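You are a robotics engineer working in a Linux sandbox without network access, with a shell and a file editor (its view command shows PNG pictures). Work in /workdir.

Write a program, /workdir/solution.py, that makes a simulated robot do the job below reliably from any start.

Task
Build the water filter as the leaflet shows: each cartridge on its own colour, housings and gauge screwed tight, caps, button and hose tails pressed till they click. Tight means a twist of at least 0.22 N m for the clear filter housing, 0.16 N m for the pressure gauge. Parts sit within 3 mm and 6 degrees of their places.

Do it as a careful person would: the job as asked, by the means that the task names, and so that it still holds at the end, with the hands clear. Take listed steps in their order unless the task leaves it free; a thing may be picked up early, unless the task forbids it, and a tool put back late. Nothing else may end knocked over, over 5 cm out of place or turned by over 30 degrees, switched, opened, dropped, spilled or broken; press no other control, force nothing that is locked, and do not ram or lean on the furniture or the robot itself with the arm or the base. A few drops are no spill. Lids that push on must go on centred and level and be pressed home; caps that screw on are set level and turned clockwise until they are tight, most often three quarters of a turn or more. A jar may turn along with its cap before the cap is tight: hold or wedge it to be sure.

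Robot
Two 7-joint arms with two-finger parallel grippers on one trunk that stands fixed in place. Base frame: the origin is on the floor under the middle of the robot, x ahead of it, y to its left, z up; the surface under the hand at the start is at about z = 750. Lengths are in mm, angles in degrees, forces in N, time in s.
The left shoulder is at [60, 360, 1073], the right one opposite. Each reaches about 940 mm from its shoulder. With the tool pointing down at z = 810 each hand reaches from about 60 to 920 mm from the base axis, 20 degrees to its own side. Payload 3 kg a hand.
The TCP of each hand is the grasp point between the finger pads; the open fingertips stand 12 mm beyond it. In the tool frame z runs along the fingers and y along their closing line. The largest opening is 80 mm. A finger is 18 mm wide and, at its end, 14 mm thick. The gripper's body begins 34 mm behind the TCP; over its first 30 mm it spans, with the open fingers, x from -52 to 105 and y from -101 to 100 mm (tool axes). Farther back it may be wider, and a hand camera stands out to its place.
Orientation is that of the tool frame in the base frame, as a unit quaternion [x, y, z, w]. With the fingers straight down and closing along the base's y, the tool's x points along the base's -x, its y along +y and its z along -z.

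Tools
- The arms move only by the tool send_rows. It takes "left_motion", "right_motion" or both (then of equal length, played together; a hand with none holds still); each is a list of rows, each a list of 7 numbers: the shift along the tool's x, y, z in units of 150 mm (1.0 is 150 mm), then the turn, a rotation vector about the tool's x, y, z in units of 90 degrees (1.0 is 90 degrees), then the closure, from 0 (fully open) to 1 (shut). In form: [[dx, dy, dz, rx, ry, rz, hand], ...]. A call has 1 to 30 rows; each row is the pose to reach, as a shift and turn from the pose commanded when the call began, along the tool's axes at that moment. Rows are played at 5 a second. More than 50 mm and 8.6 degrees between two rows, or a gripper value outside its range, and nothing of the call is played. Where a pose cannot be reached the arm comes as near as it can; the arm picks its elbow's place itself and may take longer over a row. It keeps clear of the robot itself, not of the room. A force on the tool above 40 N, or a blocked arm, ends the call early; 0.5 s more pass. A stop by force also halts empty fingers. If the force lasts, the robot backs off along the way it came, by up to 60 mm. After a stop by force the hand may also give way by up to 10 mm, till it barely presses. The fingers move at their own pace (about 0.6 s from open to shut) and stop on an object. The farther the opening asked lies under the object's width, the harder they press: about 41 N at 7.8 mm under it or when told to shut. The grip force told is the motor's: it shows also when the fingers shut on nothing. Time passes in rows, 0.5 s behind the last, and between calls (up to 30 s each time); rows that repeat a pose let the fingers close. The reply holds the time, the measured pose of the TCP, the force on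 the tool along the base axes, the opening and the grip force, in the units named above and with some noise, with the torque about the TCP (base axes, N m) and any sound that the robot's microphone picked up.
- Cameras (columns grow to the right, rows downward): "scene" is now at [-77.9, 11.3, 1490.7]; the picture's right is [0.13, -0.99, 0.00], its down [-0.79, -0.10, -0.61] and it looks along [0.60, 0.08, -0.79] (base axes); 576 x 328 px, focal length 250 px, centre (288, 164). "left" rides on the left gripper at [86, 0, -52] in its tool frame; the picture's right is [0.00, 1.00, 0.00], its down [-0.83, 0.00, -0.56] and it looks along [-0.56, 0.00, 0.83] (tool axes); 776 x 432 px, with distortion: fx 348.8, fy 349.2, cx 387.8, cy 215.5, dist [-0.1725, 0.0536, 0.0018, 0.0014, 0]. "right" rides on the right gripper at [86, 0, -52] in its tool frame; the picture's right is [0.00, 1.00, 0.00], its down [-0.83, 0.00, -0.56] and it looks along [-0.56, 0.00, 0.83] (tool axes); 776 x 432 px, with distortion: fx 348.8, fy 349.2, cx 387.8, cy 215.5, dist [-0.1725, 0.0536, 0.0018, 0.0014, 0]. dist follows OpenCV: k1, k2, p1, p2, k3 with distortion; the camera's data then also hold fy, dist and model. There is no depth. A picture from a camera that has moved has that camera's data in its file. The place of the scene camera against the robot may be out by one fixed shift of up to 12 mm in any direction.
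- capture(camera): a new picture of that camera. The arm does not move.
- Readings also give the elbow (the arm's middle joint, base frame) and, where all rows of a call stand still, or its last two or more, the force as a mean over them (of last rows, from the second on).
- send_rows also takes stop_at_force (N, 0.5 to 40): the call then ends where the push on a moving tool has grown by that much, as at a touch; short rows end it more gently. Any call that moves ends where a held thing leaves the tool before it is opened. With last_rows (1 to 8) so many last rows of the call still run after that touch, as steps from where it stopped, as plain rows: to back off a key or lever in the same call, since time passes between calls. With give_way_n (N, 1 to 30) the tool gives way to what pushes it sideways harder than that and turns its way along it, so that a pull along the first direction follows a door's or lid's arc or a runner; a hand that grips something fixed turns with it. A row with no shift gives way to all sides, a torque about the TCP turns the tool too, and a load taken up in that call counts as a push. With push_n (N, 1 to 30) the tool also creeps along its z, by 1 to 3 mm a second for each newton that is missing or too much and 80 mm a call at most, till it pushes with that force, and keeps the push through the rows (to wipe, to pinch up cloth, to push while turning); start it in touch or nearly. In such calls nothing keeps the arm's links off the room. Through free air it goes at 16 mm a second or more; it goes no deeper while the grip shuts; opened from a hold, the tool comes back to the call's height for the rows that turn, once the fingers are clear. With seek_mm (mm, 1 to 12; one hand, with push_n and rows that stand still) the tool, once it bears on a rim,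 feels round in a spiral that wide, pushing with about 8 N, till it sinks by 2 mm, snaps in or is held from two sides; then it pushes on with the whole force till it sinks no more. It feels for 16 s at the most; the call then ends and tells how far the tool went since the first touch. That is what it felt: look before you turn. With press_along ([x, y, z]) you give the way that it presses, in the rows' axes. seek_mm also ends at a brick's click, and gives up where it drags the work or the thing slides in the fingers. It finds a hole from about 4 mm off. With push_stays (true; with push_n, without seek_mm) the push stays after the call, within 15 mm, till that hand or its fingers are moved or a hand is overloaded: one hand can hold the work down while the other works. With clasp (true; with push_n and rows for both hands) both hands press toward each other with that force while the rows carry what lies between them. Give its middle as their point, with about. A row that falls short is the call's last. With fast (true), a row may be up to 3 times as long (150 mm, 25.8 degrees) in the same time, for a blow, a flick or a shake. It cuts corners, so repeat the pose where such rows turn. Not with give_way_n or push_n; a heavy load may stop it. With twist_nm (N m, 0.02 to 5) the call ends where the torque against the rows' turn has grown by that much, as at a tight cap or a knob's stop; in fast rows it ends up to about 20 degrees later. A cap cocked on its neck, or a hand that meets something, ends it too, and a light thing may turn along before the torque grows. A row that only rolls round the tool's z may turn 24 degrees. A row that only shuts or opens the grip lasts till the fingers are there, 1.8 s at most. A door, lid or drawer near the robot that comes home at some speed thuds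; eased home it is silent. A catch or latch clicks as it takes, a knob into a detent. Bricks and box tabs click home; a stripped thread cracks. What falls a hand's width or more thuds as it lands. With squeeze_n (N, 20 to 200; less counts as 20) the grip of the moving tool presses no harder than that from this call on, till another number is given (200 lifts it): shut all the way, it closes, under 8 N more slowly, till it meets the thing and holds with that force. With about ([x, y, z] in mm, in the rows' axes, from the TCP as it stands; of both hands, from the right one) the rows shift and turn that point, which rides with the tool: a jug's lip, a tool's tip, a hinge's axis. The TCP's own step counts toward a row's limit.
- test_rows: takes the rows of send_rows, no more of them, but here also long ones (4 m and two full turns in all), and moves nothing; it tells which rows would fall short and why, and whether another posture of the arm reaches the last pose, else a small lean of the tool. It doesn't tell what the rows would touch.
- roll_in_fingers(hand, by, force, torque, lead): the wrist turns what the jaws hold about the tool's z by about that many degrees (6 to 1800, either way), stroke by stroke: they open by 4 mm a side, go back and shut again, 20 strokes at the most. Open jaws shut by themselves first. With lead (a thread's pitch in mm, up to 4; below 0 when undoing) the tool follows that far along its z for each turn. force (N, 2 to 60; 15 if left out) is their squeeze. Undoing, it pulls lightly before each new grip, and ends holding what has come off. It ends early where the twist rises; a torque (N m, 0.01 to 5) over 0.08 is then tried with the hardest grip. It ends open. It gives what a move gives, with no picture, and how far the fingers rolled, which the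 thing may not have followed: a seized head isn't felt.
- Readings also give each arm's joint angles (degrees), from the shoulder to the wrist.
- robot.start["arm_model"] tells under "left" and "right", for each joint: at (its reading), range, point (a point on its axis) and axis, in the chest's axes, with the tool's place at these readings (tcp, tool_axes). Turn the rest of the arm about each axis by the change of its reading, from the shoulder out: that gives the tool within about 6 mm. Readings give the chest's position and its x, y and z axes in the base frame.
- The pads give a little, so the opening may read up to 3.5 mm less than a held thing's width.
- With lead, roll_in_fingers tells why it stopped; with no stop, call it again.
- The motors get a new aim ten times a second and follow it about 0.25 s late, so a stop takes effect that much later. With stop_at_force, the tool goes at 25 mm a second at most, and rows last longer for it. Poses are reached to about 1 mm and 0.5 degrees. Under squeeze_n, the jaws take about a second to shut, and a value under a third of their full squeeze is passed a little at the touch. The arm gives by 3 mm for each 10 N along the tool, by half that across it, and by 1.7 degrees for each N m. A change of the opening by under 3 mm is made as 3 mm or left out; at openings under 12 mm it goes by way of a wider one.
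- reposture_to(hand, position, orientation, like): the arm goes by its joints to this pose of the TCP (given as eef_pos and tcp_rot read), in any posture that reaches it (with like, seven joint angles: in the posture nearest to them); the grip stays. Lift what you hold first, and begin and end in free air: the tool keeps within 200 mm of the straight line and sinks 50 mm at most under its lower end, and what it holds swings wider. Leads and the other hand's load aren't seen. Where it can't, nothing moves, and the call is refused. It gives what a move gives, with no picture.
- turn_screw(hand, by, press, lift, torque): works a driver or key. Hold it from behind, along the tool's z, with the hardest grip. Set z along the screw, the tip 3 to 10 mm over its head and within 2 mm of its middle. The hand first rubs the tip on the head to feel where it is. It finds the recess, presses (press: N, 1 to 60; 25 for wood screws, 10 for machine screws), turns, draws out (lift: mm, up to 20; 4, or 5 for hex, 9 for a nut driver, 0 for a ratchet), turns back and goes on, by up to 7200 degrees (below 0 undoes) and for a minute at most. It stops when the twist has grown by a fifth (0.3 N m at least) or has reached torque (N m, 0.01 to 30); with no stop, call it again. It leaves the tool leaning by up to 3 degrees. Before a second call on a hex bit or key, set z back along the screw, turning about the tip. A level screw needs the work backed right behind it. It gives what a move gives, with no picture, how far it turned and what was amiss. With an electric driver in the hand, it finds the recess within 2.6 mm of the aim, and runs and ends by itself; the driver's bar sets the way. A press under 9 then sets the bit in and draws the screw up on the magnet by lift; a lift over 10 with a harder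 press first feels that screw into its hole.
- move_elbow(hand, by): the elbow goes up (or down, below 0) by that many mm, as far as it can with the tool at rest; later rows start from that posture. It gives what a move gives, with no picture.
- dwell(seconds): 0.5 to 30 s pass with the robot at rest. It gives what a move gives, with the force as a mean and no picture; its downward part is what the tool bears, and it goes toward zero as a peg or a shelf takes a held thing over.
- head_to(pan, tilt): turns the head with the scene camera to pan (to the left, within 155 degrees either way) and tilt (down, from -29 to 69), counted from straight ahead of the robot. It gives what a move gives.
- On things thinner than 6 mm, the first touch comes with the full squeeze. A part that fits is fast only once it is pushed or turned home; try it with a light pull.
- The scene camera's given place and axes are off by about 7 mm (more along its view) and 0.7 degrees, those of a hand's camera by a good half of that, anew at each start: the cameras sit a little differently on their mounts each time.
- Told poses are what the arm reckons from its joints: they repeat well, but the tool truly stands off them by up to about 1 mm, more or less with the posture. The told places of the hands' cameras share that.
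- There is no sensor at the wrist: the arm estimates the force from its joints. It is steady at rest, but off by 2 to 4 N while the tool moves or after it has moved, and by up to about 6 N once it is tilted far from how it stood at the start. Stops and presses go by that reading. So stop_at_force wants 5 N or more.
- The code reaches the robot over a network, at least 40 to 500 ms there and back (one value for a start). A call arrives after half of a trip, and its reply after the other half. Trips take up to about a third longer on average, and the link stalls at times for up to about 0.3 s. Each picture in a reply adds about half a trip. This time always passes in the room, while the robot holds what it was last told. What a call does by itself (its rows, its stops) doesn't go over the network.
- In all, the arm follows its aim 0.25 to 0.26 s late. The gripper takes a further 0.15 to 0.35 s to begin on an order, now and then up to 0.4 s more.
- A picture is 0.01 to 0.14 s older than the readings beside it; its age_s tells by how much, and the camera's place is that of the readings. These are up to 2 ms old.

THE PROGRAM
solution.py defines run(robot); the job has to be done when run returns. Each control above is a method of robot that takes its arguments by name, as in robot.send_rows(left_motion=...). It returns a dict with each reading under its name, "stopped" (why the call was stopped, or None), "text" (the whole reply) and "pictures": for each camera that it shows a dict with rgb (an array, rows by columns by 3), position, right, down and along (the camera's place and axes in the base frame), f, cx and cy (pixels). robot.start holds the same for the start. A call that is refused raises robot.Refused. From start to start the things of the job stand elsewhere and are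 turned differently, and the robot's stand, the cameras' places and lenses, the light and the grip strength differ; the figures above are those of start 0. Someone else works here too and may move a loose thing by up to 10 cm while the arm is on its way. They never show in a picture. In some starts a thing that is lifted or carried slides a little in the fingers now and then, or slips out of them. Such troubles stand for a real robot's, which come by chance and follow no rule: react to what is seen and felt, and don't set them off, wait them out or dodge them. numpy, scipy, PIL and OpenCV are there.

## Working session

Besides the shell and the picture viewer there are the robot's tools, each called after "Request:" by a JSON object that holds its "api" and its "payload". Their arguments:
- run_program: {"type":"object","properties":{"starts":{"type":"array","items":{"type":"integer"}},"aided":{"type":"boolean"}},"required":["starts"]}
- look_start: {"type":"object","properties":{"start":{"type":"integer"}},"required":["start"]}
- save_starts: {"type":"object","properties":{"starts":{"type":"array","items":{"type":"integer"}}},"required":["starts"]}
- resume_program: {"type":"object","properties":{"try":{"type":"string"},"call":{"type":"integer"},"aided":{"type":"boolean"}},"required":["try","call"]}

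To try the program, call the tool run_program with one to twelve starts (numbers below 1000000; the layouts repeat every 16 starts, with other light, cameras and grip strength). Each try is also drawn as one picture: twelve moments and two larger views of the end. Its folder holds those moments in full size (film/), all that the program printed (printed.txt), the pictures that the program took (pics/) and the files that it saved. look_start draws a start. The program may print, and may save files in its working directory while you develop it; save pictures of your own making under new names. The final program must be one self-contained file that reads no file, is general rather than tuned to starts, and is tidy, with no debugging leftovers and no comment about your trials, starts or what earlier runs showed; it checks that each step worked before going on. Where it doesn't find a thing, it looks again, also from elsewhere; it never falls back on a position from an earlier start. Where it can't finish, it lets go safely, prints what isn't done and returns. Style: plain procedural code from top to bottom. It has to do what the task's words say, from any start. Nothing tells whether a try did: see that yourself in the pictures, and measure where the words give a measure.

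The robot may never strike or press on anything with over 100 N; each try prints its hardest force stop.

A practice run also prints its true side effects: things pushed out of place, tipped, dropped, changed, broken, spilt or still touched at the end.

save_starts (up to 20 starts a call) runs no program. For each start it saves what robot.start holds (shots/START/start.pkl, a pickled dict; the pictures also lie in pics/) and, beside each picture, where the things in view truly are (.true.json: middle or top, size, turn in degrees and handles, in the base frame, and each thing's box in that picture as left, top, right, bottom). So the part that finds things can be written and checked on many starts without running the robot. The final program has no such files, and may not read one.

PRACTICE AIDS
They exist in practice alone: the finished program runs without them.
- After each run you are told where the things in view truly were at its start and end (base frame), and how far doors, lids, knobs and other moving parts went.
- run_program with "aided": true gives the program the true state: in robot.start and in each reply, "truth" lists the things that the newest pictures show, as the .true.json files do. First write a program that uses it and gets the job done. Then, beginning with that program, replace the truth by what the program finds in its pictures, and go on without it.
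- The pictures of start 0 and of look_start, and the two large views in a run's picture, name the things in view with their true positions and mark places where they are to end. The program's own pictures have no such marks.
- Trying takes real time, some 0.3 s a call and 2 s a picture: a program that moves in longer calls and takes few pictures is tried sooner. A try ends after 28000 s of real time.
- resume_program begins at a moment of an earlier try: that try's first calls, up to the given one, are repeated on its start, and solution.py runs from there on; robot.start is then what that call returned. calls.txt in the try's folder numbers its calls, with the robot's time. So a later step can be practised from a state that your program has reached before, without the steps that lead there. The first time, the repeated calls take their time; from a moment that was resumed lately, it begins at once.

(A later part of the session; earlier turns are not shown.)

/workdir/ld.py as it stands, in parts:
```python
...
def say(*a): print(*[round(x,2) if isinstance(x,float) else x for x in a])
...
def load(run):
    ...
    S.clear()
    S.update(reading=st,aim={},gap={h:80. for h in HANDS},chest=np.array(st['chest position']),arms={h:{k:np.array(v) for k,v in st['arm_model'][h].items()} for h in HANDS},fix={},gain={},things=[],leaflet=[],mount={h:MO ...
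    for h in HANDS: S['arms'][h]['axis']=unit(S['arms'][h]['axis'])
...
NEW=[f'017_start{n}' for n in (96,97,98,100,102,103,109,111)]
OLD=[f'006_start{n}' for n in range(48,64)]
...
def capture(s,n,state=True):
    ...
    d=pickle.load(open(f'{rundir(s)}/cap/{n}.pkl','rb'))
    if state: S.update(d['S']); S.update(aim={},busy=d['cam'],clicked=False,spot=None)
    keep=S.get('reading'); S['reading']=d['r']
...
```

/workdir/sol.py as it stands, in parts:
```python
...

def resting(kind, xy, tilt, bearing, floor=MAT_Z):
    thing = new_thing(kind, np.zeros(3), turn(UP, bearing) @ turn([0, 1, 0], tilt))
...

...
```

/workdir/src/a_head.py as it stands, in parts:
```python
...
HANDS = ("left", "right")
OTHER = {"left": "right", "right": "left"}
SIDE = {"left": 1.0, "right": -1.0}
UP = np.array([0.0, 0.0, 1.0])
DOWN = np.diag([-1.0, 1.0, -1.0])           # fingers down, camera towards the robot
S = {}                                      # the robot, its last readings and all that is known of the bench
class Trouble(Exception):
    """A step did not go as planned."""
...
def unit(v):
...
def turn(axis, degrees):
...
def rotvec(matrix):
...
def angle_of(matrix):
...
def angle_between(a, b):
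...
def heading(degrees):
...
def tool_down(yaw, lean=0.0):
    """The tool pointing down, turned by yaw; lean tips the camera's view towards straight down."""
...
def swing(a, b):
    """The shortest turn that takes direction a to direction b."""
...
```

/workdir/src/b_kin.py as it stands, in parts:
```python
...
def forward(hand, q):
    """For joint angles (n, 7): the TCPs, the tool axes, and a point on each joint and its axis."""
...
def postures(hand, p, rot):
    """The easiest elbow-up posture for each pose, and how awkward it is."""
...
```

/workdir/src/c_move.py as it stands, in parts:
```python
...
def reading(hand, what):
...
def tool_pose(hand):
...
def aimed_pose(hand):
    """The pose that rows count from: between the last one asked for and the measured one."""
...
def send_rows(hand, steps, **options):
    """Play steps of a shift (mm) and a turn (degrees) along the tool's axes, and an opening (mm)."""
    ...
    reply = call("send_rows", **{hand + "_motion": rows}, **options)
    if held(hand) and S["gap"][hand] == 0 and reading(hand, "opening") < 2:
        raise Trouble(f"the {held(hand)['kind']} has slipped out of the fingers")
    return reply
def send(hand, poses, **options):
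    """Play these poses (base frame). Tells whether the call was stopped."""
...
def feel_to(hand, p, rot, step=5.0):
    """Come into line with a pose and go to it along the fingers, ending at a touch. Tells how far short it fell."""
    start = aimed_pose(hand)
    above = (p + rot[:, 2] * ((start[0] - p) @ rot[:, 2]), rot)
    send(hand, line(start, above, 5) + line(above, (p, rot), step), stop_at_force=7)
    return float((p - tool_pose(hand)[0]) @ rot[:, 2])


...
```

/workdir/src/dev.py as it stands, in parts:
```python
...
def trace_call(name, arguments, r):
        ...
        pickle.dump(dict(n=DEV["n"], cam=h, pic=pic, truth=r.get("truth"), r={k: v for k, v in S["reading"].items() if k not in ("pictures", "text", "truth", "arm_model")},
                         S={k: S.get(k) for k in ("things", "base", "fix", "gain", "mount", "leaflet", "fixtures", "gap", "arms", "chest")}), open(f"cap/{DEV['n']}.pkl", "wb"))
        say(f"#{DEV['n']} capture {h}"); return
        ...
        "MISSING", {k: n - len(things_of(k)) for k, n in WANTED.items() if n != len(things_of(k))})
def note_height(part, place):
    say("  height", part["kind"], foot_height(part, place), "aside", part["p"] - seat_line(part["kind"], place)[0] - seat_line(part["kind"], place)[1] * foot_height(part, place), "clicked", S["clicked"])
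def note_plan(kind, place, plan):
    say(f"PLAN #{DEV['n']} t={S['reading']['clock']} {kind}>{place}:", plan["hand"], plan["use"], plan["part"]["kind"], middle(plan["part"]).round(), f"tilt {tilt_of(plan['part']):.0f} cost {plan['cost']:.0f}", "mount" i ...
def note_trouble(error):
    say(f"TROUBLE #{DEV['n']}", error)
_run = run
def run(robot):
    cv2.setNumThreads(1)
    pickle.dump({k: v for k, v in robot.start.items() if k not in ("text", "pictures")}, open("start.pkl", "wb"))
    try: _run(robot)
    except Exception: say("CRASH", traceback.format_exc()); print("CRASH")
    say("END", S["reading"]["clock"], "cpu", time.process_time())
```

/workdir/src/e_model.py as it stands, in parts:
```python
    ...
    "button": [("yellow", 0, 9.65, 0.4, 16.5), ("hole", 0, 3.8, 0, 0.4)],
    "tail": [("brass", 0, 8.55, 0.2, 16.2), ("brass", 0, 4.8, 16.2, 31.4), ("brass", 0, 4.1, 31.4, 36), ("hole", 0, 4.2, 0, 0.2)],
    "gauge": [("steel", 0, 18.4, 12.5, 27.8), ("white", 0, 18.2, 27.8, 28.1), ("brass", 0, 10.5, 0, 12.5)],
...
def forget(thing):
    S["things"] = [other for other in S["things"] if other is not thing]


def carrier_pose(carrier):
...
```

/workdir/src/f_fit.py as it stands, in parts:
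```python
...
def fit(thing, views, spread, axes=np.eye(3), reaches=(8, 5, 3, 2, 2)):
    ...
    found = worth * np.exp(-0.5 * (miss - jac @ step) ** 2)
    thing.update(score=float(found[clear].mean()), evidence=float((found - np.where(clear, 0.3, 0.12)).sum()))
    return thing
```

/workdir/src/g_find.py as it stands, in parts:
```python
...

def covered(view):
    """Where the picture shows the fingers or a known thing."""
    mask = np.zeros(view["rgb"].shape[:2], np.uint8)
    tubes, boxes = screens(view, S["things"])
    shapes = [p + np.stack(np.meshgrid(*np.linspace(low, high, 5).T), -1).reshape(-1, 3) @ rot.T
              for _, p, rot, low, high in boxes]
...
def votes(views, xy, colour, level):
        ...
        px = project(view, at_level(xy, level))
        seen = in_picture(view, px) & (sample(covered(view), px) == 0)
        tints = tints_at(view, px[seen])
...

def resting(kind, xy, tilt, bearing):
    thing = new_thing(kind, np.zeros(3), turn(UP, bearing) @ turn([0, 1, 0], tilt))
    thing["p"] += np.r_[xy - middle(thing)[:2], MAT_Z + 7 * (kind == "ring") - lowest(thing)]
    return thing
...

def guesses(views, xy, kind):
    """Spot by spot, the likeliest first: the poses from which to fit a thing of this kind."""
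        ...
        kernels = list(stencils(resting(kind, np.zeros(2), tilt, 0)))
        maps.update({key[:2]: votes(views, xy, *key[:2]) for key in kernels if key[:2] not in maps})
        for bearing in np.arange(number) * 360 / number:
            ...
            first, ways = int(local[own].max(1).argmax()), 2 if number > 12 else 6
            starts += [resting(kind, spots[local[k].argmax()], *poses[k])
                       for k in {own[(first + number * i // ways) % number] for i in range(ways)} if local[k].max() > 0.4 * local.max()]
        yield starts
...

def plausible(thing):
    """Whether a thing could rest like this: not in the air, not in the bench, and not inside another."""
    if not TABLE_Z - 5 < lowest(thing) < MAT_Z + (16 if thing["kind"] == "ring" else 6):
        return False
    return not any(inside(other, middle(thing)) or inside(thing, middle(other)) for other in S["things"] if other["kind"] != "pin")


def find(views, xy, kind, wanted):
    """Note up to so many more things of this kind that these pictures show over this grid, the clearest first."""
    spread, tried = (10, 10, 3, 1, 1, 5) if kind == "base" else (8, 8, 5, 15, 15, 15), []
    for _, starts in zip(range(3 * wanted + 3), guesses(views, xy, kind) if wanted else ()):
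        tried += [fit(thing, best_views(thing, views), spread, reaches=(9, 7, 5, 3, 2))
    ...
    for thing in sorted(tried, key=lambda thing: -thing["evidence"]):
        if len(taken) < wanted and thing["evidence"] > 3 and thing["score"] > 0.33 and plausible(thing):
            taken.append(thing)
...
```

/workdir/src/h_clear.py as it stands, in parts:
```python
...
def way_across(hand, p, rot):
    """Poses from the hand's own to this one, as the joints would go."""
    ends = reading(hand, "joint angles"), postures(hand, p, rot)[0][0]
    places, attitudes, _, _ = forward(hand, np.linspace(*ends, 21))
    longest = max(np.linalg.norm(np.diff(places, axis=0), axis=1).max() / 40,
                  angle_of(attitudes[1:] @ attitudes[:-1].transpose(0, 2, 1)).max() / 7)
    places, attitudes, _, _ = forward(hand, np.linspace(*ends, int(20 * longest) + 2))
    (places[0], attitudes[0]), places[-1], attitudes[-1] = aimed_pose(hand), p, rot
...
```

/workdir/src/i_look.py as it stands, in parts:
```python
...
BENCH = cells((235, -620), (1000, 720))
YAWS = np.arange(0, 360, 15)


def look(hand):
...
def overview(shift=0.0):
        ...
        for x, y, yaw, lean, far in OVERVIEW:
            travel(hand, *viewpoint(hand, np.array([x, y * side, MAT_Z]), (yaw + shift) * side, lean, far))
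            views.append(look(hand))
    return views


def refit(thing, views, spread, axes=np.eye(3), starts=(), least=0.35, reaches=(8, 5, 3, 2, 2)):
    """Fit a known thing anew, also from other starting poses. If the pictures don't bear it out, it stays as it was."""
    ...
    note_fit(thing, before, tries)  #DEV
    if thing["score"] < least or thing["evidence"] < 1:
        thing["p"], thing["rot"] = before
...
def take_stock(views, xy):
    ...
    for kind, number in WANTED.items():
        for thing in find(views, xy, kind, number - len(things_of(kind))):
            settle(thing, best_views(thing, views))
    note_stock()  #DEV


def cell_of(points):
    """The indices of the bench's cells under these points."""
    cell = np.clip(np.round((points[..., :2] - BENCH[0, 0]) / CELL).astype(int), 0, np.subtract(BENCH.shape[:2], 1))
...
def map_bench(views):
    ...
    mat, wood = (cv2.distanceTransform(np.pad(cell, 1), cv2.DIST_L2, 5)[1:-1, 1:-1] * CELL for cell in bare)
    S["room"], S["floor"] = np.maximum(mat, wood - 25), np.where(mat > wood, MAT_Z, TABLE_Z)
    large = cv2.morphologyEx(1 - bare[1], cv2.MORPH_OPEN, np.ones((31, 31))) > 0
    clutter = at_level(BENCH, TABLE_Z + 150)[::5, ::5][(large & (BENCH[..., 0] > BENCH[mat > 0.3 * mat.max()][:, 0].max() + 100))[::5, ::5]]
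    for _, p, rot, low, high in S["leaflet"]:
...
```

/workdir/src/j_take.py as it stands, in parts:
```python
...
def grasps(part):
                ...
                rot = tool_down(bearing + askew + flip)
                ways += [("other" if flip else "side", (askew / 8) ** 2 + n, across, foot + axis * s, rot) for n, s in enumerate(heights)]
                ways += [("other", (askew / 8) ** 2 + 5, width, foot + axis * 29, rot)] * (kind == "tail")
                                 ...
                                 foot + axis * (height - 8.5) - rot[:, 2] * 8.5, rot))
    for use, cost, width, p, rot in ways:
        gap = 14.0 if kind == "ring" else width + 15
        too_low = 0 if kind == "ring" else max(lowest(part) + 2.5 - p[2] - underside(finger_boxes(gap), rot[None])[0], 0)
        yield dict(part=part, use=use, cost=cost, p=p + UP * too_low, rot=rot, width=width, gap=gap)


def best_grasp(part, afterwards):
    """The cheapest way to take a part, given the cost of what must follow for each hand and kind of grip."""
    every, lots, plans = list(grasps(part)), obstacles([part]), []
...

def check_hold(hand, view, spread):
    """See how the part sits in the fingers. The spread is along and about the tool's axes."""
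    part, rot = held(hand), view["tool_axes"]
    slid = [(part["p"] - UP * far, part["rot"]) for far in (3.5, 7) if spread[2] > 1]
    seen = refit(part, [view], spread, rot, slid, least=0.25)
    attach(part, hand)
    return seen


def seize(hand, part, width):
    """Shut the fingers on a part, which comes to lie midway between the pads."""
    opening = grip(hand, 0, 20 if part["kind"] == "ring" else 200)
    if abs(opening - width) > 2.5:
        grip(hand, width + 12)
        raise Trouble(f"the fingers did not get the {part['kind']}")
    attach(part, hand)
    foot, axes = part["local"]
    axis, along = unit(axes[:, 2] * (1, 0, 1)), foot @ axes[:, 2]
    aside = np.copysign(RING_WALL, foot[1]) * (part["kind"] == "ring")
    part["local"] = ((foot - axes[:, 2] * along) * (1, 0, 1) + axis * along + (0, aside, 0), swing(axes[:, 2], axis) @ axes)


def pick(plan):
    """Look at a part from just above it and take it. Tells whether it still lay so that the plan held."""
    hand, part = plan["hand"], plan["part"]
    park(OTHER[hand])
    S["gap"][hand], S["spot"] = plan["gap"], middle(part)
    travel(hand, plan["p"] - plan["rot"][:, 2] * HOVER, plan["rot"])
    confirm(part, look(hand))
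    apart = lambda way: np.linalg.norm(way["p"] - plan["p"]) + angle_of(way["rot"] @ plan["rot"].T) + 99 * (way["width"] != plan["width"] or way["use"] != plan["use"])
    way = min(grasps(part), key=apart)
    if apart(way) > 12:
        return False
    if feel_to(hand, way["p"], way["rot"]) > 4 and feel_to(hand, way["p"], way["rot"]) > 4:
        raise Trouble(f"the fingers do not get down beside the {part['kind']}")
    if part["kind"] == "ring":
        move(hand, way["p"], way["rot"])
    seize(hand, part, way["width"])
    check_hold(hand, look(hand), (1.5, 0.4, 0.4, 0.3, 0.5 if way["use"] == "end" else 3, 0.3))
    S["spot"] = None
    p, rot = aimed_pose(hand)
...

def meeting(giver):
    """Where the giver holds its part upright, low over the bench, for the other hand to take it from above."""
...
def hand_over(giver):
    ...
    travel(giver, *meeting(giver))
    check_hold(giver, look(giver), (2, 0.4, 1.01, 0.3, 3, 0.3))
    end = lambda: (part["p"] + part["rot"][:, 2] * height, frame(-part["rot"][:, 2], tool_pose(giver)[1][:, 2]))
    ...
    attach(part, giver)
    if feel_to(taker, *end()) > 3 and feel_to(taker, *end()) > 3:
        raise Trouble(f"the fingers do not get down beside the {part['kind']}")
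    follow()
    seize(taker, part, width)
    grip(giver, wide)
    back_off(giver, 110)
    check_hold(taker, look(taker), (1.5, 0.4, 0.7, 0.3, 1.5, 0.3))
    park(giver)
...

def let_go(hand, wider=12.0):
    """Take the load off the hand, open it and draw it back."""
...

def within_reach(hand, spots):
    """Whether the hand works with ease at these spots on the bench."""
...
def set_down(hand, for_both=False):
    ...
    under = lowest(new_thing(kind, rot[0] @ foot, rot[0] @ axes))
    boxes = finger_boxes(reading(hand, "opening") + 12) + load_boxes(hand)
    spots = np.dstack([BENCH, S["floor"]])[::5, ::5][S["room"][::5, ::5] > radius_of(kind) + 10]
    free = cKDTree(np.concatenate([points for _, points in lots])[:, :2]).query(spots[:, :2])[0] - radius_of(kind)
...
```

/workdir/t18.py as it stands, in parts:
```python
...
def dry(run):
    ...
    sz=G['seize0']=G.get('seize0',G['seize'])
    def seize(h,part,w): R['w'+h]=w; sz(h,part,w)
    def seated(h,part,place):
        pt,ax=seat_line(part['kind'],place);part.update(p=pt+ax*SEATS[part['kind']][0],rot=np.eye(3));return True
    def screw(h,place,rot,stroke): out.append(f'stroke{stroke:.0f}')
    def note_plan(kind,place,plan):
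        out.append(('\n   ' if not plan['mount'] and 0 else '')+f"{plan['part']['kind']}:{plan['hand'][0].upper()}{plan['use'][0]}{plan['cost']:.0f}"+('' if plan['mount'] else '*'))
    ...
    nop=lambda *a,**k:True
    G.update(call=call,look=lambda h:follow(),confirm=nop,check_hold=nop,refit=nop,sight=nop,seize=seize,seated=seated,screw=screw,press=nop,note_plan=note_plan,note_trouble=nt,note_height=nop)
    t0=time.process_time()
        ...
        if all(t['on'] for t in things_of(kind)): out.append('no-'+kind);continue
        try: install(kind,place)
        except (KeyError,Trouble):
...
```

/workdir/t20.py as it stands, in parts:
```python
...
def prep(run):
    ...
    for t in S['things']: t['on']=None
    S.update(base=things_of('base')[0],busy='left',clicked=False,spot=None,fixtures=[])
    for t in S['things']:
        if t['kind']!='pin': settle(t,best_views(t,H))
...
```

```bash
cd /workdir; cp -r src src_018; python3 - <<'E'
import re
def sub(f,a,b,n=1):
    s=open('src/'+f).read(); assert s.count(a)>=1,(f,a); open('src/'+f,'w').write(s.replace(a,b) if n==0 else s.replace(a,b,n))
# --- moving
sub('c_move.py','''    if held(hand) and S["gap"][hand] == 0 and reading(hand, "opening") < 2:
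        raise Trouble(f"the {held(hand)['kind']} has slipped out of the fingers")''',
'''    if held(hand) and S["gap"][hand] == 0 and reading(hand, "opening") < held(hand)["width"] - 3:
        held(hand)["width"] = reading(hand, "opening")
        raise Trouble(f"the {held(hand)['kind']} has slipped")''')
sub('c_move.py','''    start = aimed_pose(hand)
    above = (p + rot[:, 2] * ((start[0] - p) @ rot[:, 2]), rot)
    send(hand, line(start, above, 5) + line(above, (p, rot), step), stop_at_force=7)
    return float((p - tool_pose(hand)[0]) @ rot[:, 2])
''','''    for _ in range(2):
        start = aimed_pose(hand)
        far = (p - start[0]) @ rot[:, 2]
        above, near = (p - rot[:, 2] * far, rot), (p - rot[:, 2] * min(far, 4), rot)
        stopped = send(hand, line(start, above, 5) + line(above, near, step) + line(near, (p, rot), 1.5), stop_at_force=7)
        short = float((p - tool_pose(hand)[0]) @ rot[:, 2])
        if not stopped or short < 1.5 or reading(hand, "force") @ rot[:, 2] < -5:
            break
    return short


def pull_free(hand, poses):
    """Play poses that lead away from the work, and come back if something heavy hangs on the hand."""
    start, before = aimed_pose(hand), reading(hand, "force")[2]
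    if send(hand, poses, stop_at_force=7) and reading(hand, "force")[2] > min(before, 0) - 5:
        send(hand, line(aimed_pose(hand), poses[-1], 5))
    if reading(hand, "force")[2] < min(before, 0) - 5:
        send(hand, line(aimed_pose(hand), start, 3))
        return False
    return True
''')
sub('c_move.py','spot=None,\n','spot=None,\n             failed=[], ')
sub('c_move.py','             failed=[],              fix={}','             failed=[], fix={}')
# --- model
sub('e_model.py','("brass", 0, 4.1, 31.4, 36), ("hole", 0, 4.2, 0, 0.2)],','("brass", 0, 4.3, 31.4, 35.8),\n             ("hole", 0, 4.0, 0, 0.2), ("hole", 0, 2.4, 35.8, 36)],')
sub('f_fit.py','score=float(found[clear].mean())','score=float(found[clear].sum() / (clear.sum() + 4))')
sub('i_look.py','''    if thing["score"] < least or thing["evidence"] < 1:''','''    if thing["score"] < least * (0.55 if thing["kind"] in SHINY else 1):''')
sub('i_look.py','least=0.35, reaches','least=0.32, reaches')
sub('i_look.py','YAWS = np.arange(0, 360, 15)\n','YAWS = np.arange(0, 360, 15)\nSHINY = ("tail", "gauge")       # these mirror what is round them, so less of their outline shows\n')
sub('i_look.py','''            travel(hand, *viewpoint(hand, np.array([x, y * side, MAT_Z]), (yaw + shift) * side, lean, far))
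            views.append(look(hand))
''','''            pose = viewpoint(hand, np.array([x, y * side, MAT_Z]), (yaw + shift) * side, lean, far)
            if postures(hand, *pose)[1][0] < np.inf:
                travel(hand, *pose)
                views.append(look(hand))
''')
sub('h_clear.py','''    ends = reading(hand, "joint angles"), postures(hand, p, rot)[0][0]
    places, attitudes, _, _ = forward(hand, np.linspace(*ends, 21))
''','''    ends = reading(hand, "joint angles"), postures(hand, p, rot)[0][0]
    places, attitudes, _, _ = forward(hand, np.linspace(*ends, 21))
    if np.linalg.norm(places[-1] - p) > 5 or angle_of(attitudes[-1] @ rot.T) > 1.5:
        raise Trouble(f"the {hand} hand does not reach {p.round()}")
''')
sub('i_look.py','''    S["room"], S["floor"] = np.maximum(mat, wood - 25), np.where(mat > wood, MAT_Z, TABLE_Z)
''','''    pieces, sizes = cv2.connectedComponentsWithStats(cv2.dilate((mat > CELL).astype(np.uint8), np.ones((9, 9))))[1:3]
    corners = cv2.boxPoints(cv2.minAreaRect(cv2.findNonZero(((pieces == 1 + sizes[1:, 4].argmax()) & (mat > CELL)).astype(np.uint8))))
    board = cv2.dilate(cv2.fillConvexPoly(np.zeros_like(bare[0]), corners.round().astype(np.int32), 1), np.ones((7, 7)))
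    S["room"], S["floor"] = np.where(board, mat, wood - 25), np.where(board, MAT_Z, TABLE_Z)
''')
sub('i_look.py','BENCH[mat > 0.3 * mat.max()][:, 0].max() + 100','BENCH[board > 0][:, 0].max() + 70')
E
cat > t25.py <<'E'
from t20 import *
for run in NEW+OLD[::3]:
    prep(run);b=BENCH[S['floor']>755]
    print(run,(b.min(0)+b.max(0))/2,b.max(0)-b.min(0),[round(float(np.isfinite(postures(h,*[np.array(c) for c in zip(*[viewpoint(h,np.array([x,y*SIDE[h],MAT_Z]),(yaw+sh)*SIDE[h],l,f) for x,y,yaw,l,f in OVERVIEW])])[1]).sum())) for sh in (0,20,40,60,80,100) for h in HANDS[:1]],len(S['fixtures'][0]))
E
python3 t25.py
```

```text
017_start96 [475.  73.] [318. 762.] [8, 8, 8, 8, 7, 8] 1123
017_start97 [581.5 -27.5] [303. 759.] [8, 8, 8, 8, 7, 8] 549
017_start98 [482.5  20.5] [297. 759.] [8, 8, 8, 8, 7, 8] 1041
017_start100 [488.5 116.5] [297. 753.] [8, 8, 8, 8, 7, 8] 1201
017_start102 [637.  61.] [294. 738.] [8, 8, 8, 8, 7, 8] 413
017_start103 [490.   20.5] [288. 759.] [8, 8, 8, 8, 7, 8] 907
017_start109 [430.  -39.5] [306. 735.] [8, 8, 8, 8, 7, 8] 1149
017_start111 [487.  -72.5] [294. 753.] [8, 8, 8, 8, 7, 8] 971
006_start48 [475.   71.5] [318. 759.] [8, 8, 8, 8, 7, 8] 1235
006_start51 [482.5  29.5] [327. 771.] [8, 8, 8, 8, 7, 8] 1107
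006_start54 [634.   59.5] [300. 735.] [8, 8, 8, 8, 7, 8] 409
006_start57 [485.5 112. ] [303. 738.] [8, 8, 8, 8, 7, 8] 1337
006_start60 [497.5  19. ] [303. 744.] [8, 8, 8, 8, 7, 8] 1011
006_start63 [487.  -72.5] [294. 753.] [8, 8, 8, 8, 7, 8] 1029
```

```bash
cd /workdir; python3 - <<'E'
def sub(f,a,b,n=1):
    s=open('src/'+f).read(); assert s.count(a)>=1,(f,a); open('src/'+f,'w').write(s.replace(a,b) if n==0 else s.replace(a,b,n))
# --- finding on the slab
sub('g_find.py','''def covered(view):
    """Where the picture shows the fingers or a known thing."""
    mask = np.zeros(view["rgb"].shape[:2], np.uint8)
    tubes, boxes = screens(view, S["things"])
''','''def covered(view, level):
    """Where the picture shows the fingers or a known thing, the base's slab aside if it is under this level."""
    mask = np.zeros(view["rgb"].shape[:2], np.uint8)
    tubes, boxes = ([solid for solid in some if solid[0] != "blue" or level < MAT_Z + SLAB] for some in screens(view, S["things"]))
''')
sub('g_find.py','sample(covered(view), px)','sample(covered(view, level), px)')
sub('g_find.py','def resting(kind, xy, tilt, bearing):','def resting(kind, xy, tilt, bearing, floor=MAT_Z):')
sub('g_find.py','MAT_Z + 7 * (kind == "ring") - lowest(thing)]','floor + 7 * (kind == "ring") - lowest(thing)]')
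sub('g_find.py','def guesses(views, xy, kind):','def guesses(views, xy, kind, floor):')
sub('g_find.py','''        maps.update({key[:2]: votes(views, xy, *key[:2]) for key in kernels if key[:2] not in maps})''',
'''        maps.update({(colour, level): votes(views, xy, colour, level + floor - MAT_Z)
                     for colour, level, _ in kernels if (colour, level) not in maps})''')
sub('g_find.py','*poses[k])\n','*poses[k], floor)\n')
sub('g_find.py','''def plausible(thing):
    """Whether a thing could rest like this: not in the air, not in the bench, and not inside another."""
    if not TABLE_Z - 5 < lowest(thing) < MAT_Z + (16 if thing["kind"] == "ring" else 6):
        return False
''','''def over_base(point):
    return (np.abs((point - S["base"]["p"]) @ S["base"]["rot"])[:2] < (HALF_X + 10, HALF_Y + 10)).all()


def plausible(thing, floor):
    """Whether a thing could rest like this: not in the air, not in the bench, and not inside another."""
    if floor > MAT_Z:
        if not (over_base(middle(thing)) and TABLE_Z < lowest(thing) < floor + 20):
            return False
    elif not TABLE_Z - 5 < lowest(thing) < MAT_Z + (16 if thing["kind"] == "ring" else 6):
        return False
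''')
sub('g_find.py','def find(views, xy, kind, wanted):','def find(views, xy, kind, wanted, floor=MAT_Z):')
sub('g_find.py','guesses(views, xy, kind) if wanted','guesses(views, xy, kind, floor) if wanted > 0')
sub('g_find.py','and plausible(thing):','and plausible(thing, floor):')
sub('i_look.py','''        for thing in find(views, xy, kind, number - len(things_of(kind))):
            settle(thing, best_views(thing, views))
''','''        for thing in find(views, xy, kind, number - len(things_of(kind))):
            settle(thing, best_views(thing, views))
    for kind in S["lost"]:
        if len(things_of(kind)) < WANTED[kind] and kind == S["step"][0] and not seat_taken():
            find_on_seat(views)
        find(views, cells(S["base"]["p"][:2] - 160, S["base"]["p"][:2] + 160), kind, WANTED[kind] - len(things_of(kind)), MAT_Z + SLAB)
''')
sub('e_model.py','''    S["things"] = [other for other in S["things"] if other is not thing]
''','''    S["things"] = [other for other in S["things"] if other is not thing]
    S["lost"].add(thing["kind"])
''')
sub('c_move.py','failed=[], ','failed=[], lost=set(), step=None, ')
sub('i_look.py','    for kind in S["lost"]:','    for kind in S["lost"] - {"base"}:')
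# --- taking
sub('j_take.py','''("other" if flip else "side", (askew''','''("other" if flip or askew else "side", (askew''')
sub('j_take.py','''        gap = 14.0 if kind == "ring" else width + 15
        too_low = 0 if kind == "ring" else max(lowest(part) + 2.5 - p[2] - underside(finger_boxes(gap), rot[None])[0], 0)
        yield dict(part=part, use=use, cost=cost, p=p + UP * too_low, rot=rot, width=width, gap=gap)
''','''        gap = 14.0 if kind == "ring" else width + 15
        tips = p + filled((-9, -gap / 2 - 14, 12), (9, gap / 2 + 14, 12), 9) @ rot.T
        too_low = max(floor + (1.6 if kind == "ring" else 2.5) - tips[:, 2].min(), 0)
        cost += 3 * max((S["floor"][cell_of(tips)] + 1 - tips[:, 2] - too_low).max(), 0)
        cost += 25 * sum(np.linalg.norm(p - plan["p"]) < 14 and angle_of(rot @ plan["rot"].T) < 25 for plan in S["failed"])
        yield dict(part=part, use=use, cost=cost, p=p + UP * too_low, rot=rot, width=width, gap=gap)
''')
sub('j_take.py','''    for use, cost, width, p, rot in ways:
''','''    floor = max(lowest(part), (S["base"]["p"][2] + SLAB + 0.5) * (over_base(middle(part)) and middle(part)[2] > MAT_Z + SLAB and lowest(part) > MAT_Z + 20))
    for use, cost, width, p, rot in ways:
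''')
s=open('src/j_take.py').read()
a=s.index('def check_hold');b=s.index('def meeting')
s=s[:a]+'''def check_hold(hand, view, spread):
    """See how the part sits in the fingers. The spread is along and about the tool's axes."""
    part, rot = held(hand), view["tool_axes"]
    ways = (-UP, rot[:, 2])[:1 + (rot[2, 2] > -0.7)]
    slid = [(part["p"] + way * far, part["rot"]) for way in ways for far in (3.5, 7, 12) if spread[2] > 1.2]
    seen = refit(part, [view], spread, rot, slid, least=0.22)
    attach(part, hand)
    return seen


def seize(hand, part, width, slack=0.0):
    """Shut the fingers on a part, which comes to lie midway between the pads."""
    opening = grip(hand, 0, 20 if part["kind"] == "ring" else 200)
    if not width - 2.5 < opening < width + 2.5 + slack:
        grip(hand, width + 12)
        raise Trouble(f"the fingers did not get the {part['kind']}")
    attach(part, hand)
    foot, axes = part["local"]
    axis, along = unit(axes[:, 2] * (1, opening > width + 2.5, 1)), foot @ axes[:, 2]
    aside = np.copysign(RING_WALL - 1.5, foot[1]) * (part["kind"] == "ring")
    part.update(local=((foot - axes[:, 2] * along) * (1, 0, 1) + axis * along + (0, aside, 0), swing(axes[:, 2], axis) @ axes), width=width)


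def pick(plan):
    """Look at a part from just above it and take it. Tells whether it still lay so that the plan held."""
    hand, part = plan["hand"], plan["part"]
    park(OTHER[hand])
    S["gap"][hand], S["spot"] = plan["gap"], middle(part)
    S["failed"].append(plan)
    travel(hand, plan["p"] - plan["rot"][:, 2] * HOVER, plan["rot"])
    confirm(part, look(hand))
    apart = lambda way: np.linalg.norm(way["p"] - plan["p"]) + angle_of(way["rot"] @ plan["rot"].T)
    way = min((way for way in grasps(part) if (way["use"], way["width"]) == (plan["use"], plan["width"])), key=apart, default=None)
    if way is None or apart(way) > 14:
        S["failed"].pop()
        return False
    if feel_to(hand, way["p"], way["rot"]) > 4 and tool_pose(hand)[0][2] > MAT_Z + 15.5:
        raise Trouble(f"the fingers do not get down beside the {part['kind']}")
    if part["kind"] == "ring":
        move(hand, way["p"], way["rot"])
    seize(hand, part, way["width"], 8 * (way["use"] == "other"))
    check_hold(hand, look(hand), (0.8, 0.4, 1.0, 0.3, 0.5 if way["use"] == "end" else 3, 0.3))
    p, rot = aimed_pose(hand)
    if not pull_free(hand, line((p, rot), (p + UP * 20, rot), 5)):
        let_go(hand)
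        raise Trouble(f"the {part['kind']} does not come free")
    S["failed"].pop()
    S["spot"] = None
    return True


'''+s[b:]
s=s.replace('(2, 0.4, 1.01, 0.3, 3, 0.3)','(2, 0.4, 1.3, 0.3, 3, 0.3)')
s=s.replace('if feel_to(taker, *end()) > 3 and feel_to(taker, *end()) > 3:','if feel_to(taker, *end()) > 3:')
s=s.replace('seize(taker, part, width)','seize(taker, part, width, 1.0)')
s=s.replace('(1.5, 0.4, 0.7, 0.3, 1.5, 0.3)','(1.0, 0.4, 1.0, 0.3, 1.5, 0.3)')
a=s.index('def let_go');b=s.index('def within_reach')
s=s[:a]+'''def let_go(hand):
    """Take the load off the hand, open it and draw it back. Out of a ring it leans away, so as not to wedge."""
    part, load = held(hand), max(-reading(hand, "force") @ tool_pose(hand)[1][:, 2], 0)
    follow()
    part["on"], ring = None, part["kind"] == "ring"
    wide, here, zero = reading(hand, "opening") + (4 if ring else 12), (0, 0, -0.42 * load), np.zeros(3)
    send_rows(hand, [(here, zero, 0), (here, zero, wide)])
    for lean in (6, 14) if ring else (0,):
        p, rot = aimed_pose(hand)
        leaned = turn(np.cross(UP, p - middle(part)), lean) @ rot
        out = p + 13 * (rot - leaned)[:, 2] + UP
        if pull_free(hand, line((p, rot), (out, leaned)) + line((out, leaned), (out - 25 * leaned[:, 2], leaned), 5)):
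            return back_off(hand, HOVER - 26)
    raise Trouble(f"the fingers do not come away from the {part['kind']}")


'''+s[b:]
s=s.replace('''    boxes = finger_boxes(reading(hand, "opening") + 12) + load_boxes(hand)
''','''    boxes = finger_boxes(reading(hand, "opening") + 15) + load_boxes(hand) + [((-125, -102, -98), (125, 102, -48))] * lying
''')
open('src/j_take.py','w').write(s)
E
cat > src/k_mount.py <<'E'


# ---------------------------------------------------------------- mounting parts

# Heights of a part's foot over the base's bottom: seated, surely entered on its seat, and clear of all under it.
SEATS = {"button": (30.5, 36.5, 72), "tail": (30.5, 36.5, 72), "gauge": (30.5, 37.7, 72), "ring": (30.3, 45, 90),
         "cap": (145, 149.5, 180), "housing": (35, 47.5, 175), **{colour: (46, 62.5, 92) for colour in COLOURS}}
CLICKS = ("button", "tail", "cap")
# Threads: pitch (mm), the usual turn till tight (degrees), and the twist to end with (N m).
THREADS = {"gauge": (1.25, 1450, 0.28), "housing": (3.0, 1080, 0.34)}


def seat_line():
    """The line on which this step's part goes home: its point at the level of the base's bottom, and its direction."""
    kind, place = S["step"]
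    follow()
    if kind == "cap":
        cartridge = things_of(place)[0]
        return cartridge["p"] - cartridge["rot"][:, 2] * BOSS_TOP, cartridge["rot"][:, 2]
    return S["base"]["p"] + S["base"]["rot"] @ (*{**PEGS, **BOSSES}[place], 0), S["base"]["rot"][:, 2]


def foot_height(part):
    point, axis = seat_line()
    return float((part["p"] - point) @ axis)


def seat_taken():
    """The part, not yet fast, that has entered on this step's seat."""
    kind, (point, axis) = S["step"][0], seat_line()
    (seat, entered, _), slack = SEATS[kind], 4 * (kind == "ring")
    return next((part for part in things_of(kind) if part["on"] != "base" and seat - 8 < foot_height(part) < entered + 2 + slack
                 and np.linalg.norm(np.cross(part["p"] - point, axis)) < 4 + slack and tilt_of(part) < 30), None)


def put_home(part, higher=0.0):
    point, axis = seat_line()
    part.update(p=point + axis * (SEATS[part["kind"]][0] + higher), rot=swing(UP, axis))


def see_on_seat(part, views):
    """Fit a part on this step's seat, at home, higher up or, if it is a ring, hanging aslant. Tells whether it is there."""
    kind, axis = part["kind"], seat_line()[1]
    put_home(part)
    starts = [(part["p"] + axis * z, part["rot"]) for z in np.arange(5, SEATS[kind][1] - SEATS[kind][0] + 2, 5)]
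    starts += [(part["p"] + axis * 8, turn(heading(yaw), 17) @ part["rot"]) for yaw in YAWS[::4] if kind == "ring"]
    return refit(part, views, (0.8, 0.8, 2, 3, 3, 0.1), starts=starts, least=0.3, reaches=(6, 4, 3, 2))


def find_on_seat(views):
    part = new_thing(S["step"][0], np.zeros(3), np.eye(3))
    put_home(part)
    if see_on_seat(part, best_views(part, views)):
        S["things"].append(part)


def over_seat(local, height, rot):
    """The tool's pose, near this attitude, that holds a part on its seat's line at this height."""
    point, axis = seat_line()
    rot = swing(rot @ local[1][:, 2], axis) @ rot
    return point + axis * height - rot @ local[0], rot


def mounting(hand):
    """The cheapest attitude for this hand at the seat. For a thread it is the start of a stroke of so many degrees."""
    kind = S["step"][0]
    local, (seat, _, clear) = held(hand)["local"] if held(hand) else (UP * END_GRIP[kind][1], DOWN), SEATS[kind]
    p, rot = (np.array(column) for column in zip(*(over_seat(local, seat + 14 * (kind == "ring"), tool_down(yaw)) for yaw in YAWS)))
    cost, blocker = rate(hand, p, rot, [], obstacles([held(hand), seat_taken()]), clear - seat)
    plans = []
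    for steps in (9, 7, 5, 3) if kind in THREADS else (0,):
        for first in range(len(YAWS)):
            worst = max(range(first - steps, first + 1), key=lambda k: cost[k])
            effort = angle_of(rot[first] @ tool_pose(hand)[1].T) / 120 + (30 / steps if steps else 0)
            plans.append(dict(hand=hand, cost=cost[worst] + effort, blocker=blocker[worst], rot=tool_down(YAWS[first]), stroke=15.0 * steps))
    return min(plans, key=lambda plan: plan["cost"])


def sight(hand):
    """Look where the seat is and how the part sits in the fingers."""
    (kind, place), view = S["step"], look(hand)
    if not refit(S["base"], [view], (3, 3, 0.3, 0.2, 0.2, 1.5), least=0.3, reaches=(12, 8, 5, 3, 2)):
        raise Trouble("the base is not where it was")
    follow()
    if kind == "cap":
        refit(things_of(place)[0], [view], (1, 1, 0.3, 0.7, 0.7, 0.1))
        attach(things_of(place)[0], "base")
    if held(hand):
        check_hold(hand, view, (0.7, 0.7, 1, 3, 3, 0.3) if kind == "ring" else (0.7, 0.3, 1.5, 0.2, 1.5, 0.2))
    return view


def push(hand, force, **options):
    send(hand, [aimed_pose(hand)] * 5, push_n=force, **options)


def lay_ring(hand, rot):
    """Drop the held ring round its boss. The inner finger keeps wide of the spigot till the last moment."""
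    ring, (_, entered, clear) = held(hand), SEATS["ring"]
    at = lambda height, wide: over_seat((ring["local"][0] * (1, wide, 0) + UP * 15.5, DOWN), height, rot)
    travel(hand, *at(clear, 1.17))
    for pose in ((entered + 7, 1.17), (entered, 1)):
        sight(hand)
        if feel_to(hand, *at(*pose)) > 3:
            raise Trouble("the ring meets something on its way down")
    note_height(ring)  #DEV


def engage(hand, rot):
    """Bring the held part over its seat and onto it. If it lands on the rim, feel for the way in."""
    part = held(hand)
    seat, entered, clear = SEATS[part["kind"]]
    travel(hand, *over_seat(part["local"], clear, rot))
    sight(hand)
    if feel_to(hand, *over_seat(part["local"], entered + 9, rot)) > 8:
        raise Trouble(f"the {part['kind']} meets something on its way down")
    for _ in range(3):
        sight(hand)
        feel_to(hand, *over_seat(part["local"], seat, rot), step=2)
        note_height(part)  #DEV
        if foot_height(part) > entered:
            push(hand, 9, seek_mm=4)
            note_height(part)  #DEV
        if foot_height(part) <= entered or S["clicked"]:
            return
        back_off(hand, 10)
    raise Trouble(f"the {part['kind']} does not go onto its seat")


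def press(hand):
    """Press the held part home, harder and harder till it clicks; a cartridge has no click."""
    part = held(hand)
    for force in (9, 15, 22, 30):
        push(hand, force)
        note_height(part)  #DEV
        if S["clicked"] or part["kind"] in COLOURS and foot_height(part) < SEATS[part["kind"]][0] + 2:
            return


def turned(pose, point, axis, degrees):
    """The pose turned clockwise about a line."""
    spin = turn(axis, -degrees)
    return point + spin @ (pose[0] - point), spin @ pose[1]


def screw(hand, rot, stroke):
    """Turn the held part down its thread stroke by stroke, then tighten it in small steps to a measured twist."""
    part, (point, axis) = held(hand), seat_line()
    kind = part["kind"]
    (pitch, usual, tight), (width, height), seat = THREADS[kind], END_GRIP[kind], SEATS[kind][0]
    level, total, snug = min(foot_height(part), seat + pitch * usual / 360), 0.0, False
    twist = lambda: reading(hand, "ft_torque") @ axis
    while total < 1.7 * usual:
        start, free = aimed_pose(hand), twist()
        if snug:
            for angle in np.arange(3, min(stroke, 46), 3):
                send(hand, [turned((start[0] - 2 * axis, start[1]), point, axis, angle)])
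                if twist() - free > tight + 0.1:
                    break
        else:
            stopped = send(hand, [turned(start, point, axis, angle) for angle in np.arange(7.5, stroke + 1, 7.5)], push_n=6, twist_nm=0.45)
        went, loaded = (rotvec(start[1].T @ tool_pose(hand)[1])[2] + 90) % 360 - 90, twist()
        total += max(went, 20)
        level = max(level - pitch * went / 360, foot_height(part), seat)
        part["on"] = None
        grip(hand, width + 12)
        say("stroke", kind, "went", went, "total", total, "level", level, foot_height(part), "snug", snug, "twist", loaded - twist(), loaded - free)  #DEV
        if snug and loaded - twist() > tight:
            return
        snug = loaded - twist() > 0.1 if snug else stopped
        send_rows(hand, [((0, 0, -4), (0, 0, -angle), width + 12) for angle in np.linspace(0, went, int(abs(went) / 23) + 2)])
        move(hand, *over_seat((UP * height, DOWN), level, rot))
        put_home(part, level - seat)
        seize(hand, part, width)
    raise Trouble(f"the {kind} does not get tight")


def seated(part):
    """Whether the part, as it was last seen, sits at its place."""
    point, axis = seat_line()
    say("seated", part["kind"], part["p"] - point - axis * SEATS[part["kind"]][0], angle_between(part["rot"][:, 2], axis))  #DEV
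    return np.linalg.norm(part["p"] - point - axis * SEATS[part["kind"]][0]) < 3 and angle_between(part["rot"][:, 2], axis) < 6


def flatten_ring(hand, ring):
    """Press a ring that hangs on its boss down with both fingertips."""
    point, axis = seat_line()
    slope = (ring["rot"][:, 2] - axis) * (1, 1, 0)
    rots = np.array([tool_down(yaw) for yaw in YAWS])
    p = np.tile(point + axis * (SLAB + 17.5), (len(rots), 1))
    cost = rate(hand, p, rots, [], obstacles([ring]))[0] - 20 * np.abs(rots[:, :, 1] @ unit(slope)) + angle_of(rots @ tool_pose(hand)[1].T) / 90
    S["gap"][hand] = 47.5
    travel(hand, p[0] + UP * 40, rots[cost.argmin()])
    feel_to(hand, p[0], rots[cost.argmin()], step=3)
    back_off(hand, HOVER)


def fasten(part, plan):
    """Bring a part that is on its seat home, take the hand away and check the result."""
    hand, kind = plan["hand"], part["kind"]
    if kind in THREADS:
        screw(hand, plan["rot"], plan["stroke"])
        back_off(hand, HOVER)
    elif held(hand):
        if kind != "ring":
            press(hand)
        let_go(hand)
    if kind in CLICKS:
        if not S["clicked"]:
            raise Trouble(f"the {kind} does not click")
    else:
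        for attempt in range(3):
            if not see_on_seat(part, [sight(hand)]):
                forget(part)
                raise Trouble(f"the {kind} is not seen on its seat")
            if seated(part):
                break
            if kind != "ring" or attempt == 2:
                raise Trouble(f"the {kind} does not sit at its place")
            flatten_ring(hand, part)
    if kind not in COLOURS:
        put_home(part)
    attach(part, "base")


def mount(hand):
    """Mount the held part."""
    part, plan = held(hand), mounting(hand)
    if plan["cost"] >= BLOCKED:
        raise Trouble(f"the hand has no room at the seat of the {part['kind']}")
    park(OTHER[hand])
    S["clicked"] = False
    (lay_ring if part["kind"] == "ring" else engage)(hand, plan["rot"])
    fasten(part, plan)


def finish(part, plan):
    """Take a new hold of a part that is already on its seat, and bring it home."""
    hand, (width, height) = plan["hand"], END_GRIP[part["kind"]]
    park(OTHER[hand])
    S["gap"][hand] = width + 15
    at = lambda higher: over_seat((UP * height, DOWN), max(foot_height(part), SEATS[part["kind"]][0]) + higher, plan["rot"])
    travel(hand, *at(HOVER))
    if part["kind"] != "ring":
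        see_on_seat(part, [sight(hand)])
        if feel_to(hand, *at(0)) > 4:
            raise Trouble(f"the fingers do not get down beside the {part['kind']}")
        seize(hand, part, width)
    fasten(part, plan)
E
cat > src/l_run.py <<'E'


# ---------------------------------------------------------------- the job

# The leaflet's steps in their order: the kind of part and its place on the base.
STEPS = ([("button", "button"), ("tail", "in"), ("tail", "out"), ("gauge", "gauge")] + [("ring", colour) for colour in COLOURS]
         + [(colour, colour) for colour in COLOURS] + [(kind, colour) for kind in ("cap", "housing") for colour in COLOURS])


def next_move(kind, mounts):
    """The plan for the next part to take: one of this kind, or a thing that is in its way."""
    best, afterwards = min(mounts.values(), key=lambda plan: plan["cost"]), {}
    detour = best["cost"] + 30
    for hand in HANDS:
        afterwards.update({(hand, "end"): min(mounts[hand]["cost"], detour), (hand, "other"): detour + 10,
                           (hand, "side"): 5 + min(mounts[OTHER[hand]]["cost"], detour)})
    plan = min((best_grasp(part, afterwards) for part in things_of(kind) if not part["on"]), key=lambda plan: plan["cost"])
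    plan["mount"] = plan["use"] != "other" and mounts[plan["hand"] if plan["use"] == "end" else OTHER[plan["hand"]]]["cost"] <= detour
    plan["blocker"] = best["blocker"] or plan["blocker"]
    for _ in range(3):
        if plan["blocker"] and plan["cost"] < np.inf:
            plan = dict(best_grasp(plan["blocker"], {(hand, "other"): 10 for hand in HANDS}), mount=False)
    if plan["blocker"] or plan["cost"] == np.inf:
        raise Trouble(f"no hand can get at the {plan['part']['kind']}")
    return plan


def free_hands():
    """Leave a held part on its seat if it has entered there, else put it on the bench, and get the hands clear."""
    for hand in (S["busy"], OTHER[S["busy"]]):
        if held(hand) and reading(hand, "opening") < 2:
            forget(held(hand))
        p, rot = aimed_pose(hand)
        if held(hand) and held(hand) is seat_taken():
            let_go(hand)
        elif p[2] < (900 if held(hand) else 1100):
            pull_free(hand, line((p, rot), (p + 50 * (UP if held(hand) else -rot[:, 2]), rot), 5))
    for hand in HANDS:
        if held(hand):
            park(OTHER[hand])
            check_hold(hand, look(hand), (1.5, 0.5, 2, 0.5, 5, 0.5))
            set_down(hand)


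def recover():
    """After trouble: get the hands free, and look round where it happened."""
    spot, S["spot"] = tool_pose(S["busy"])[0] if S["spot"] is None else S["spot"], None
    free_hands()
    look_round(spot)


def install(kind):
    """Do one step of the leaflet, clearing the way, standing the part up and starting again as often as need be."""
    trouble, failures = None, 0
    for _ in range(20):
        try:
            if trouble:
                trouble = None
                recover()
            if not things_of("base") or all(part["on"] for part in things_of(kind)):
                take_stock(overview(20 * failures), BENCH)
            if not things_of("base") or all(part["on"] for part in things_of(kind)):
                raise Trouble(f"the {kind if things_of('base') else 'base'} is not to be seen")
            mounts = {hand: mounting(hand) for hand in HANDS}
            best = min(mounts.values(), key=lambda plan: plan["cost"])
            if seat_taken() and best["cost"] < BLOCKED:
                say(f"PLAN #{DEV['n']} finish", S["step"])  #DEV
                return finish(seat_taken(), best)
            plan = next_move(kind, mounts)
            note_plan(plan)  #DEV
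            if pick(plan):
                hand = hand_over(plan["hand"]) if plan["use"] == "side" else plan["hand"]
                if plan["mount"]:
                    return mount(hand)
                set_down(hand, for_both=plan["part"]["kind"] == kind)
        except Trouble as error:
            trouble, failures = error, failures + 1
            note_trouble(error)  #DEV
            if failures > 7:
                raise
    raise Trouble(f"the {kind} could not be brought to its seat")


def wind_up():
    """Put down what is still held and take both hands clear."""
    try:
        if any(held(hand) for hand in HANDS):
            free_hands()
        for hand in (S["busy"], OTHER[S["busy"]]):
            park(hand)
    except Trouble as trouble:
        print(f"The hands could not be taken clear: {trouble}.")


def run(robot):
    begin(robot)
    left = list(STEPS)
    try:
        first_survey()
        while left:
            S["step"] = left[0]
            install(left[0][0])
            left.pop(0)
        print("The water filter is built.")
    except Trouble as trouble:
        print(f"Stopped because {trouble}. Not done:", ", ".join(f"{kind} ({place})" for kind, place in left))
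    wind_up()
E
python3 - <<'E'
s=open('/workdir/src/dev.py').read()
s=s.replace('''def note_height(part, place):
    say("  height", part["kind"], foot_height(part, place), "aside", part["p"] - seat_line(part["kind"], place)[0] - seat_line(part["kind"], place)[1] * foot_height(part, place), "clicked", S["clicked"])
def note_plan(kind, place, plan):
''','''def note_height(part):
    say("  height", part["kind"], foot_height(part), "aside", part["p"] - seat_line()[0] - seat_line()[1] * foot_height(part), "clicked", S["clicked"])
def note_plan(plan):
    kind, place = S["step"]
''')
s=s.replace('"gap", "arms", "chest")','"gap", "arms", "chest", "step", "lost", "failed")')
s=s.replace('''    try: _run(robot)
''','''    k = int(os.getcwd().split("start")[-1].split("_")[0]) if "start" in os.getcwd() else -1
    if k in ONLY: STEPS[:] = [s for s in STEPS if any(s[0] == w or (w == "cart" and s[0] in COLOURS) for w in ONLY[k].split())]
    try: _run(robot)
''')
s=s.replace('_run = run\n','_run = run\nONLY = {}\n')
s=s.replace('''    say("END"''','''    if "room" in S: pickle.dump({k: S[k] for k in ("room", "floor")}, open("maps.pkl", "wb"))
    say("END"''')
open('/workdir/src/dev.py','w').write(s)
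s=open('/workdir/t18.py').read()
s=s.replace("fixtures=[])","fixtures=[],failed=[],lost=set(),step=None)")
s=s.replace("def seize(h,part,w): R['w'+h]=w; sz(h,part,w)","def seize(h,part,w,slack=0): R['w'+h]=w; sz(h,part,w)")
s=s.replace('''    def seated(h,part,place):
        pt,ax=seat_line(part['kind'],place);part.update(p=pt+ax*SEATS[part['kind']][0],rot=np.eye(3));return True
    def screw(h,place,rot,stroke): out.append(f'stroke{stroke:.0f}')
    def note_plan(kind,place,plan):''','''    def see_on_seat(part,views): put_home(part);return True
    def press(h): S['clicked']=True
    def screw(h,rot,stroke): out.append(f'stroke{stroke:.0f}');held(h)['on']=None
    def note_plan(plan):''')
s=s.replace("seated=seated,screw=screw,press=nop","see_on_seat=see_on_seat,screw=screw,press=press,say=nop")
s=s.replace("try: install(kind,place)","try: S['step']=(kind,place);install(kind)")
open('/workdir/t18.py','w').write(s)
s=open('/workdir/t20.py').read().replace("fixtures=[])","fixtures=[],failed=[],lost=set(),step=None)");open('/workdir/t20.py','w').write(s)
s=open('/workdir/ld.py').read().replace("leaflet=[],mount","leaflet=[],lost=set(),failed=[],mount").replace("S.update(aim={},busy=d['cam'],clicked=False,spot=None)","S.update(aim={},busy=d['cam'],clicked=False,spot=None);S['lost']=S.get('lost') or set();S['failed']=S.get('failed') or []");open('/workdir/ld.py','w').write(s)
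E
time python3 t18.py 96 97 98 100 102 103 109 111 51 53 56 57 58 59 60 62 2>&1 | cut -c1-420
```

```text
2 button:Le8 tail:Ls9 tail:Rs11 gauge:Le9 stroke135 ring:Re7 ring:Re7 ring:Le12 white:Le0 black:Le0 orange:Le0 cap:Re1 cap:Re1 cap:Lo56* cap:Le3 housing:Rs12 stroke135 housing:Ls13 stroke135 housing:Ls10 stroke135 {'rows': 2295, 'calls': 216} cpu 54
10 button:Le3 tail:Ls12 tail:Rs22 gauge:Re6 stroke135 ring:Re7 ring:Re6 ring:Re6 white:Ls8 black:Le1 orange:Le0 cap:Le0 cap:Re1 cap:Ro42* cap:Re0 housing:Rs27 stroke135 housing:Ls9 stroke135 housing:Ls10 stroke135 {'rows': 2341, 'calls': 224} cpu 52
multiprocessing.pool.RemoteTraceback: 
"""
Traceback (most recent call last):
  File "/workdir/t18.py", line 46, in dry
    try: S['step']=(kind,place);install(kind)
                                ~~~~~~~^^^^^^
  File "<string>", line 1673, in install
  File "<string>", line 1324, in set_down
TypeError: can't multiply sequence by non-int of type 'numpy.bool'
"""

The above exception was the direct cause of the following exception:

Traceback (most recent call last):
  File "/workdir/t18.py", line 55, in <module>
    else: pmap(dry,runs)
          ~~~~^^^^^^^^^^
  File "/workdir/ld.py", line 52, in pmap
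    with mp.Pool(2) as p: return p.map(f,L,1)
                                 ~~~~~^^^^^^^
TypeError: can't multiply sequence by non-int of type 'numpy.bool'
real	2m39.649s
user	4m14.308s
sys	0m3.581s
```

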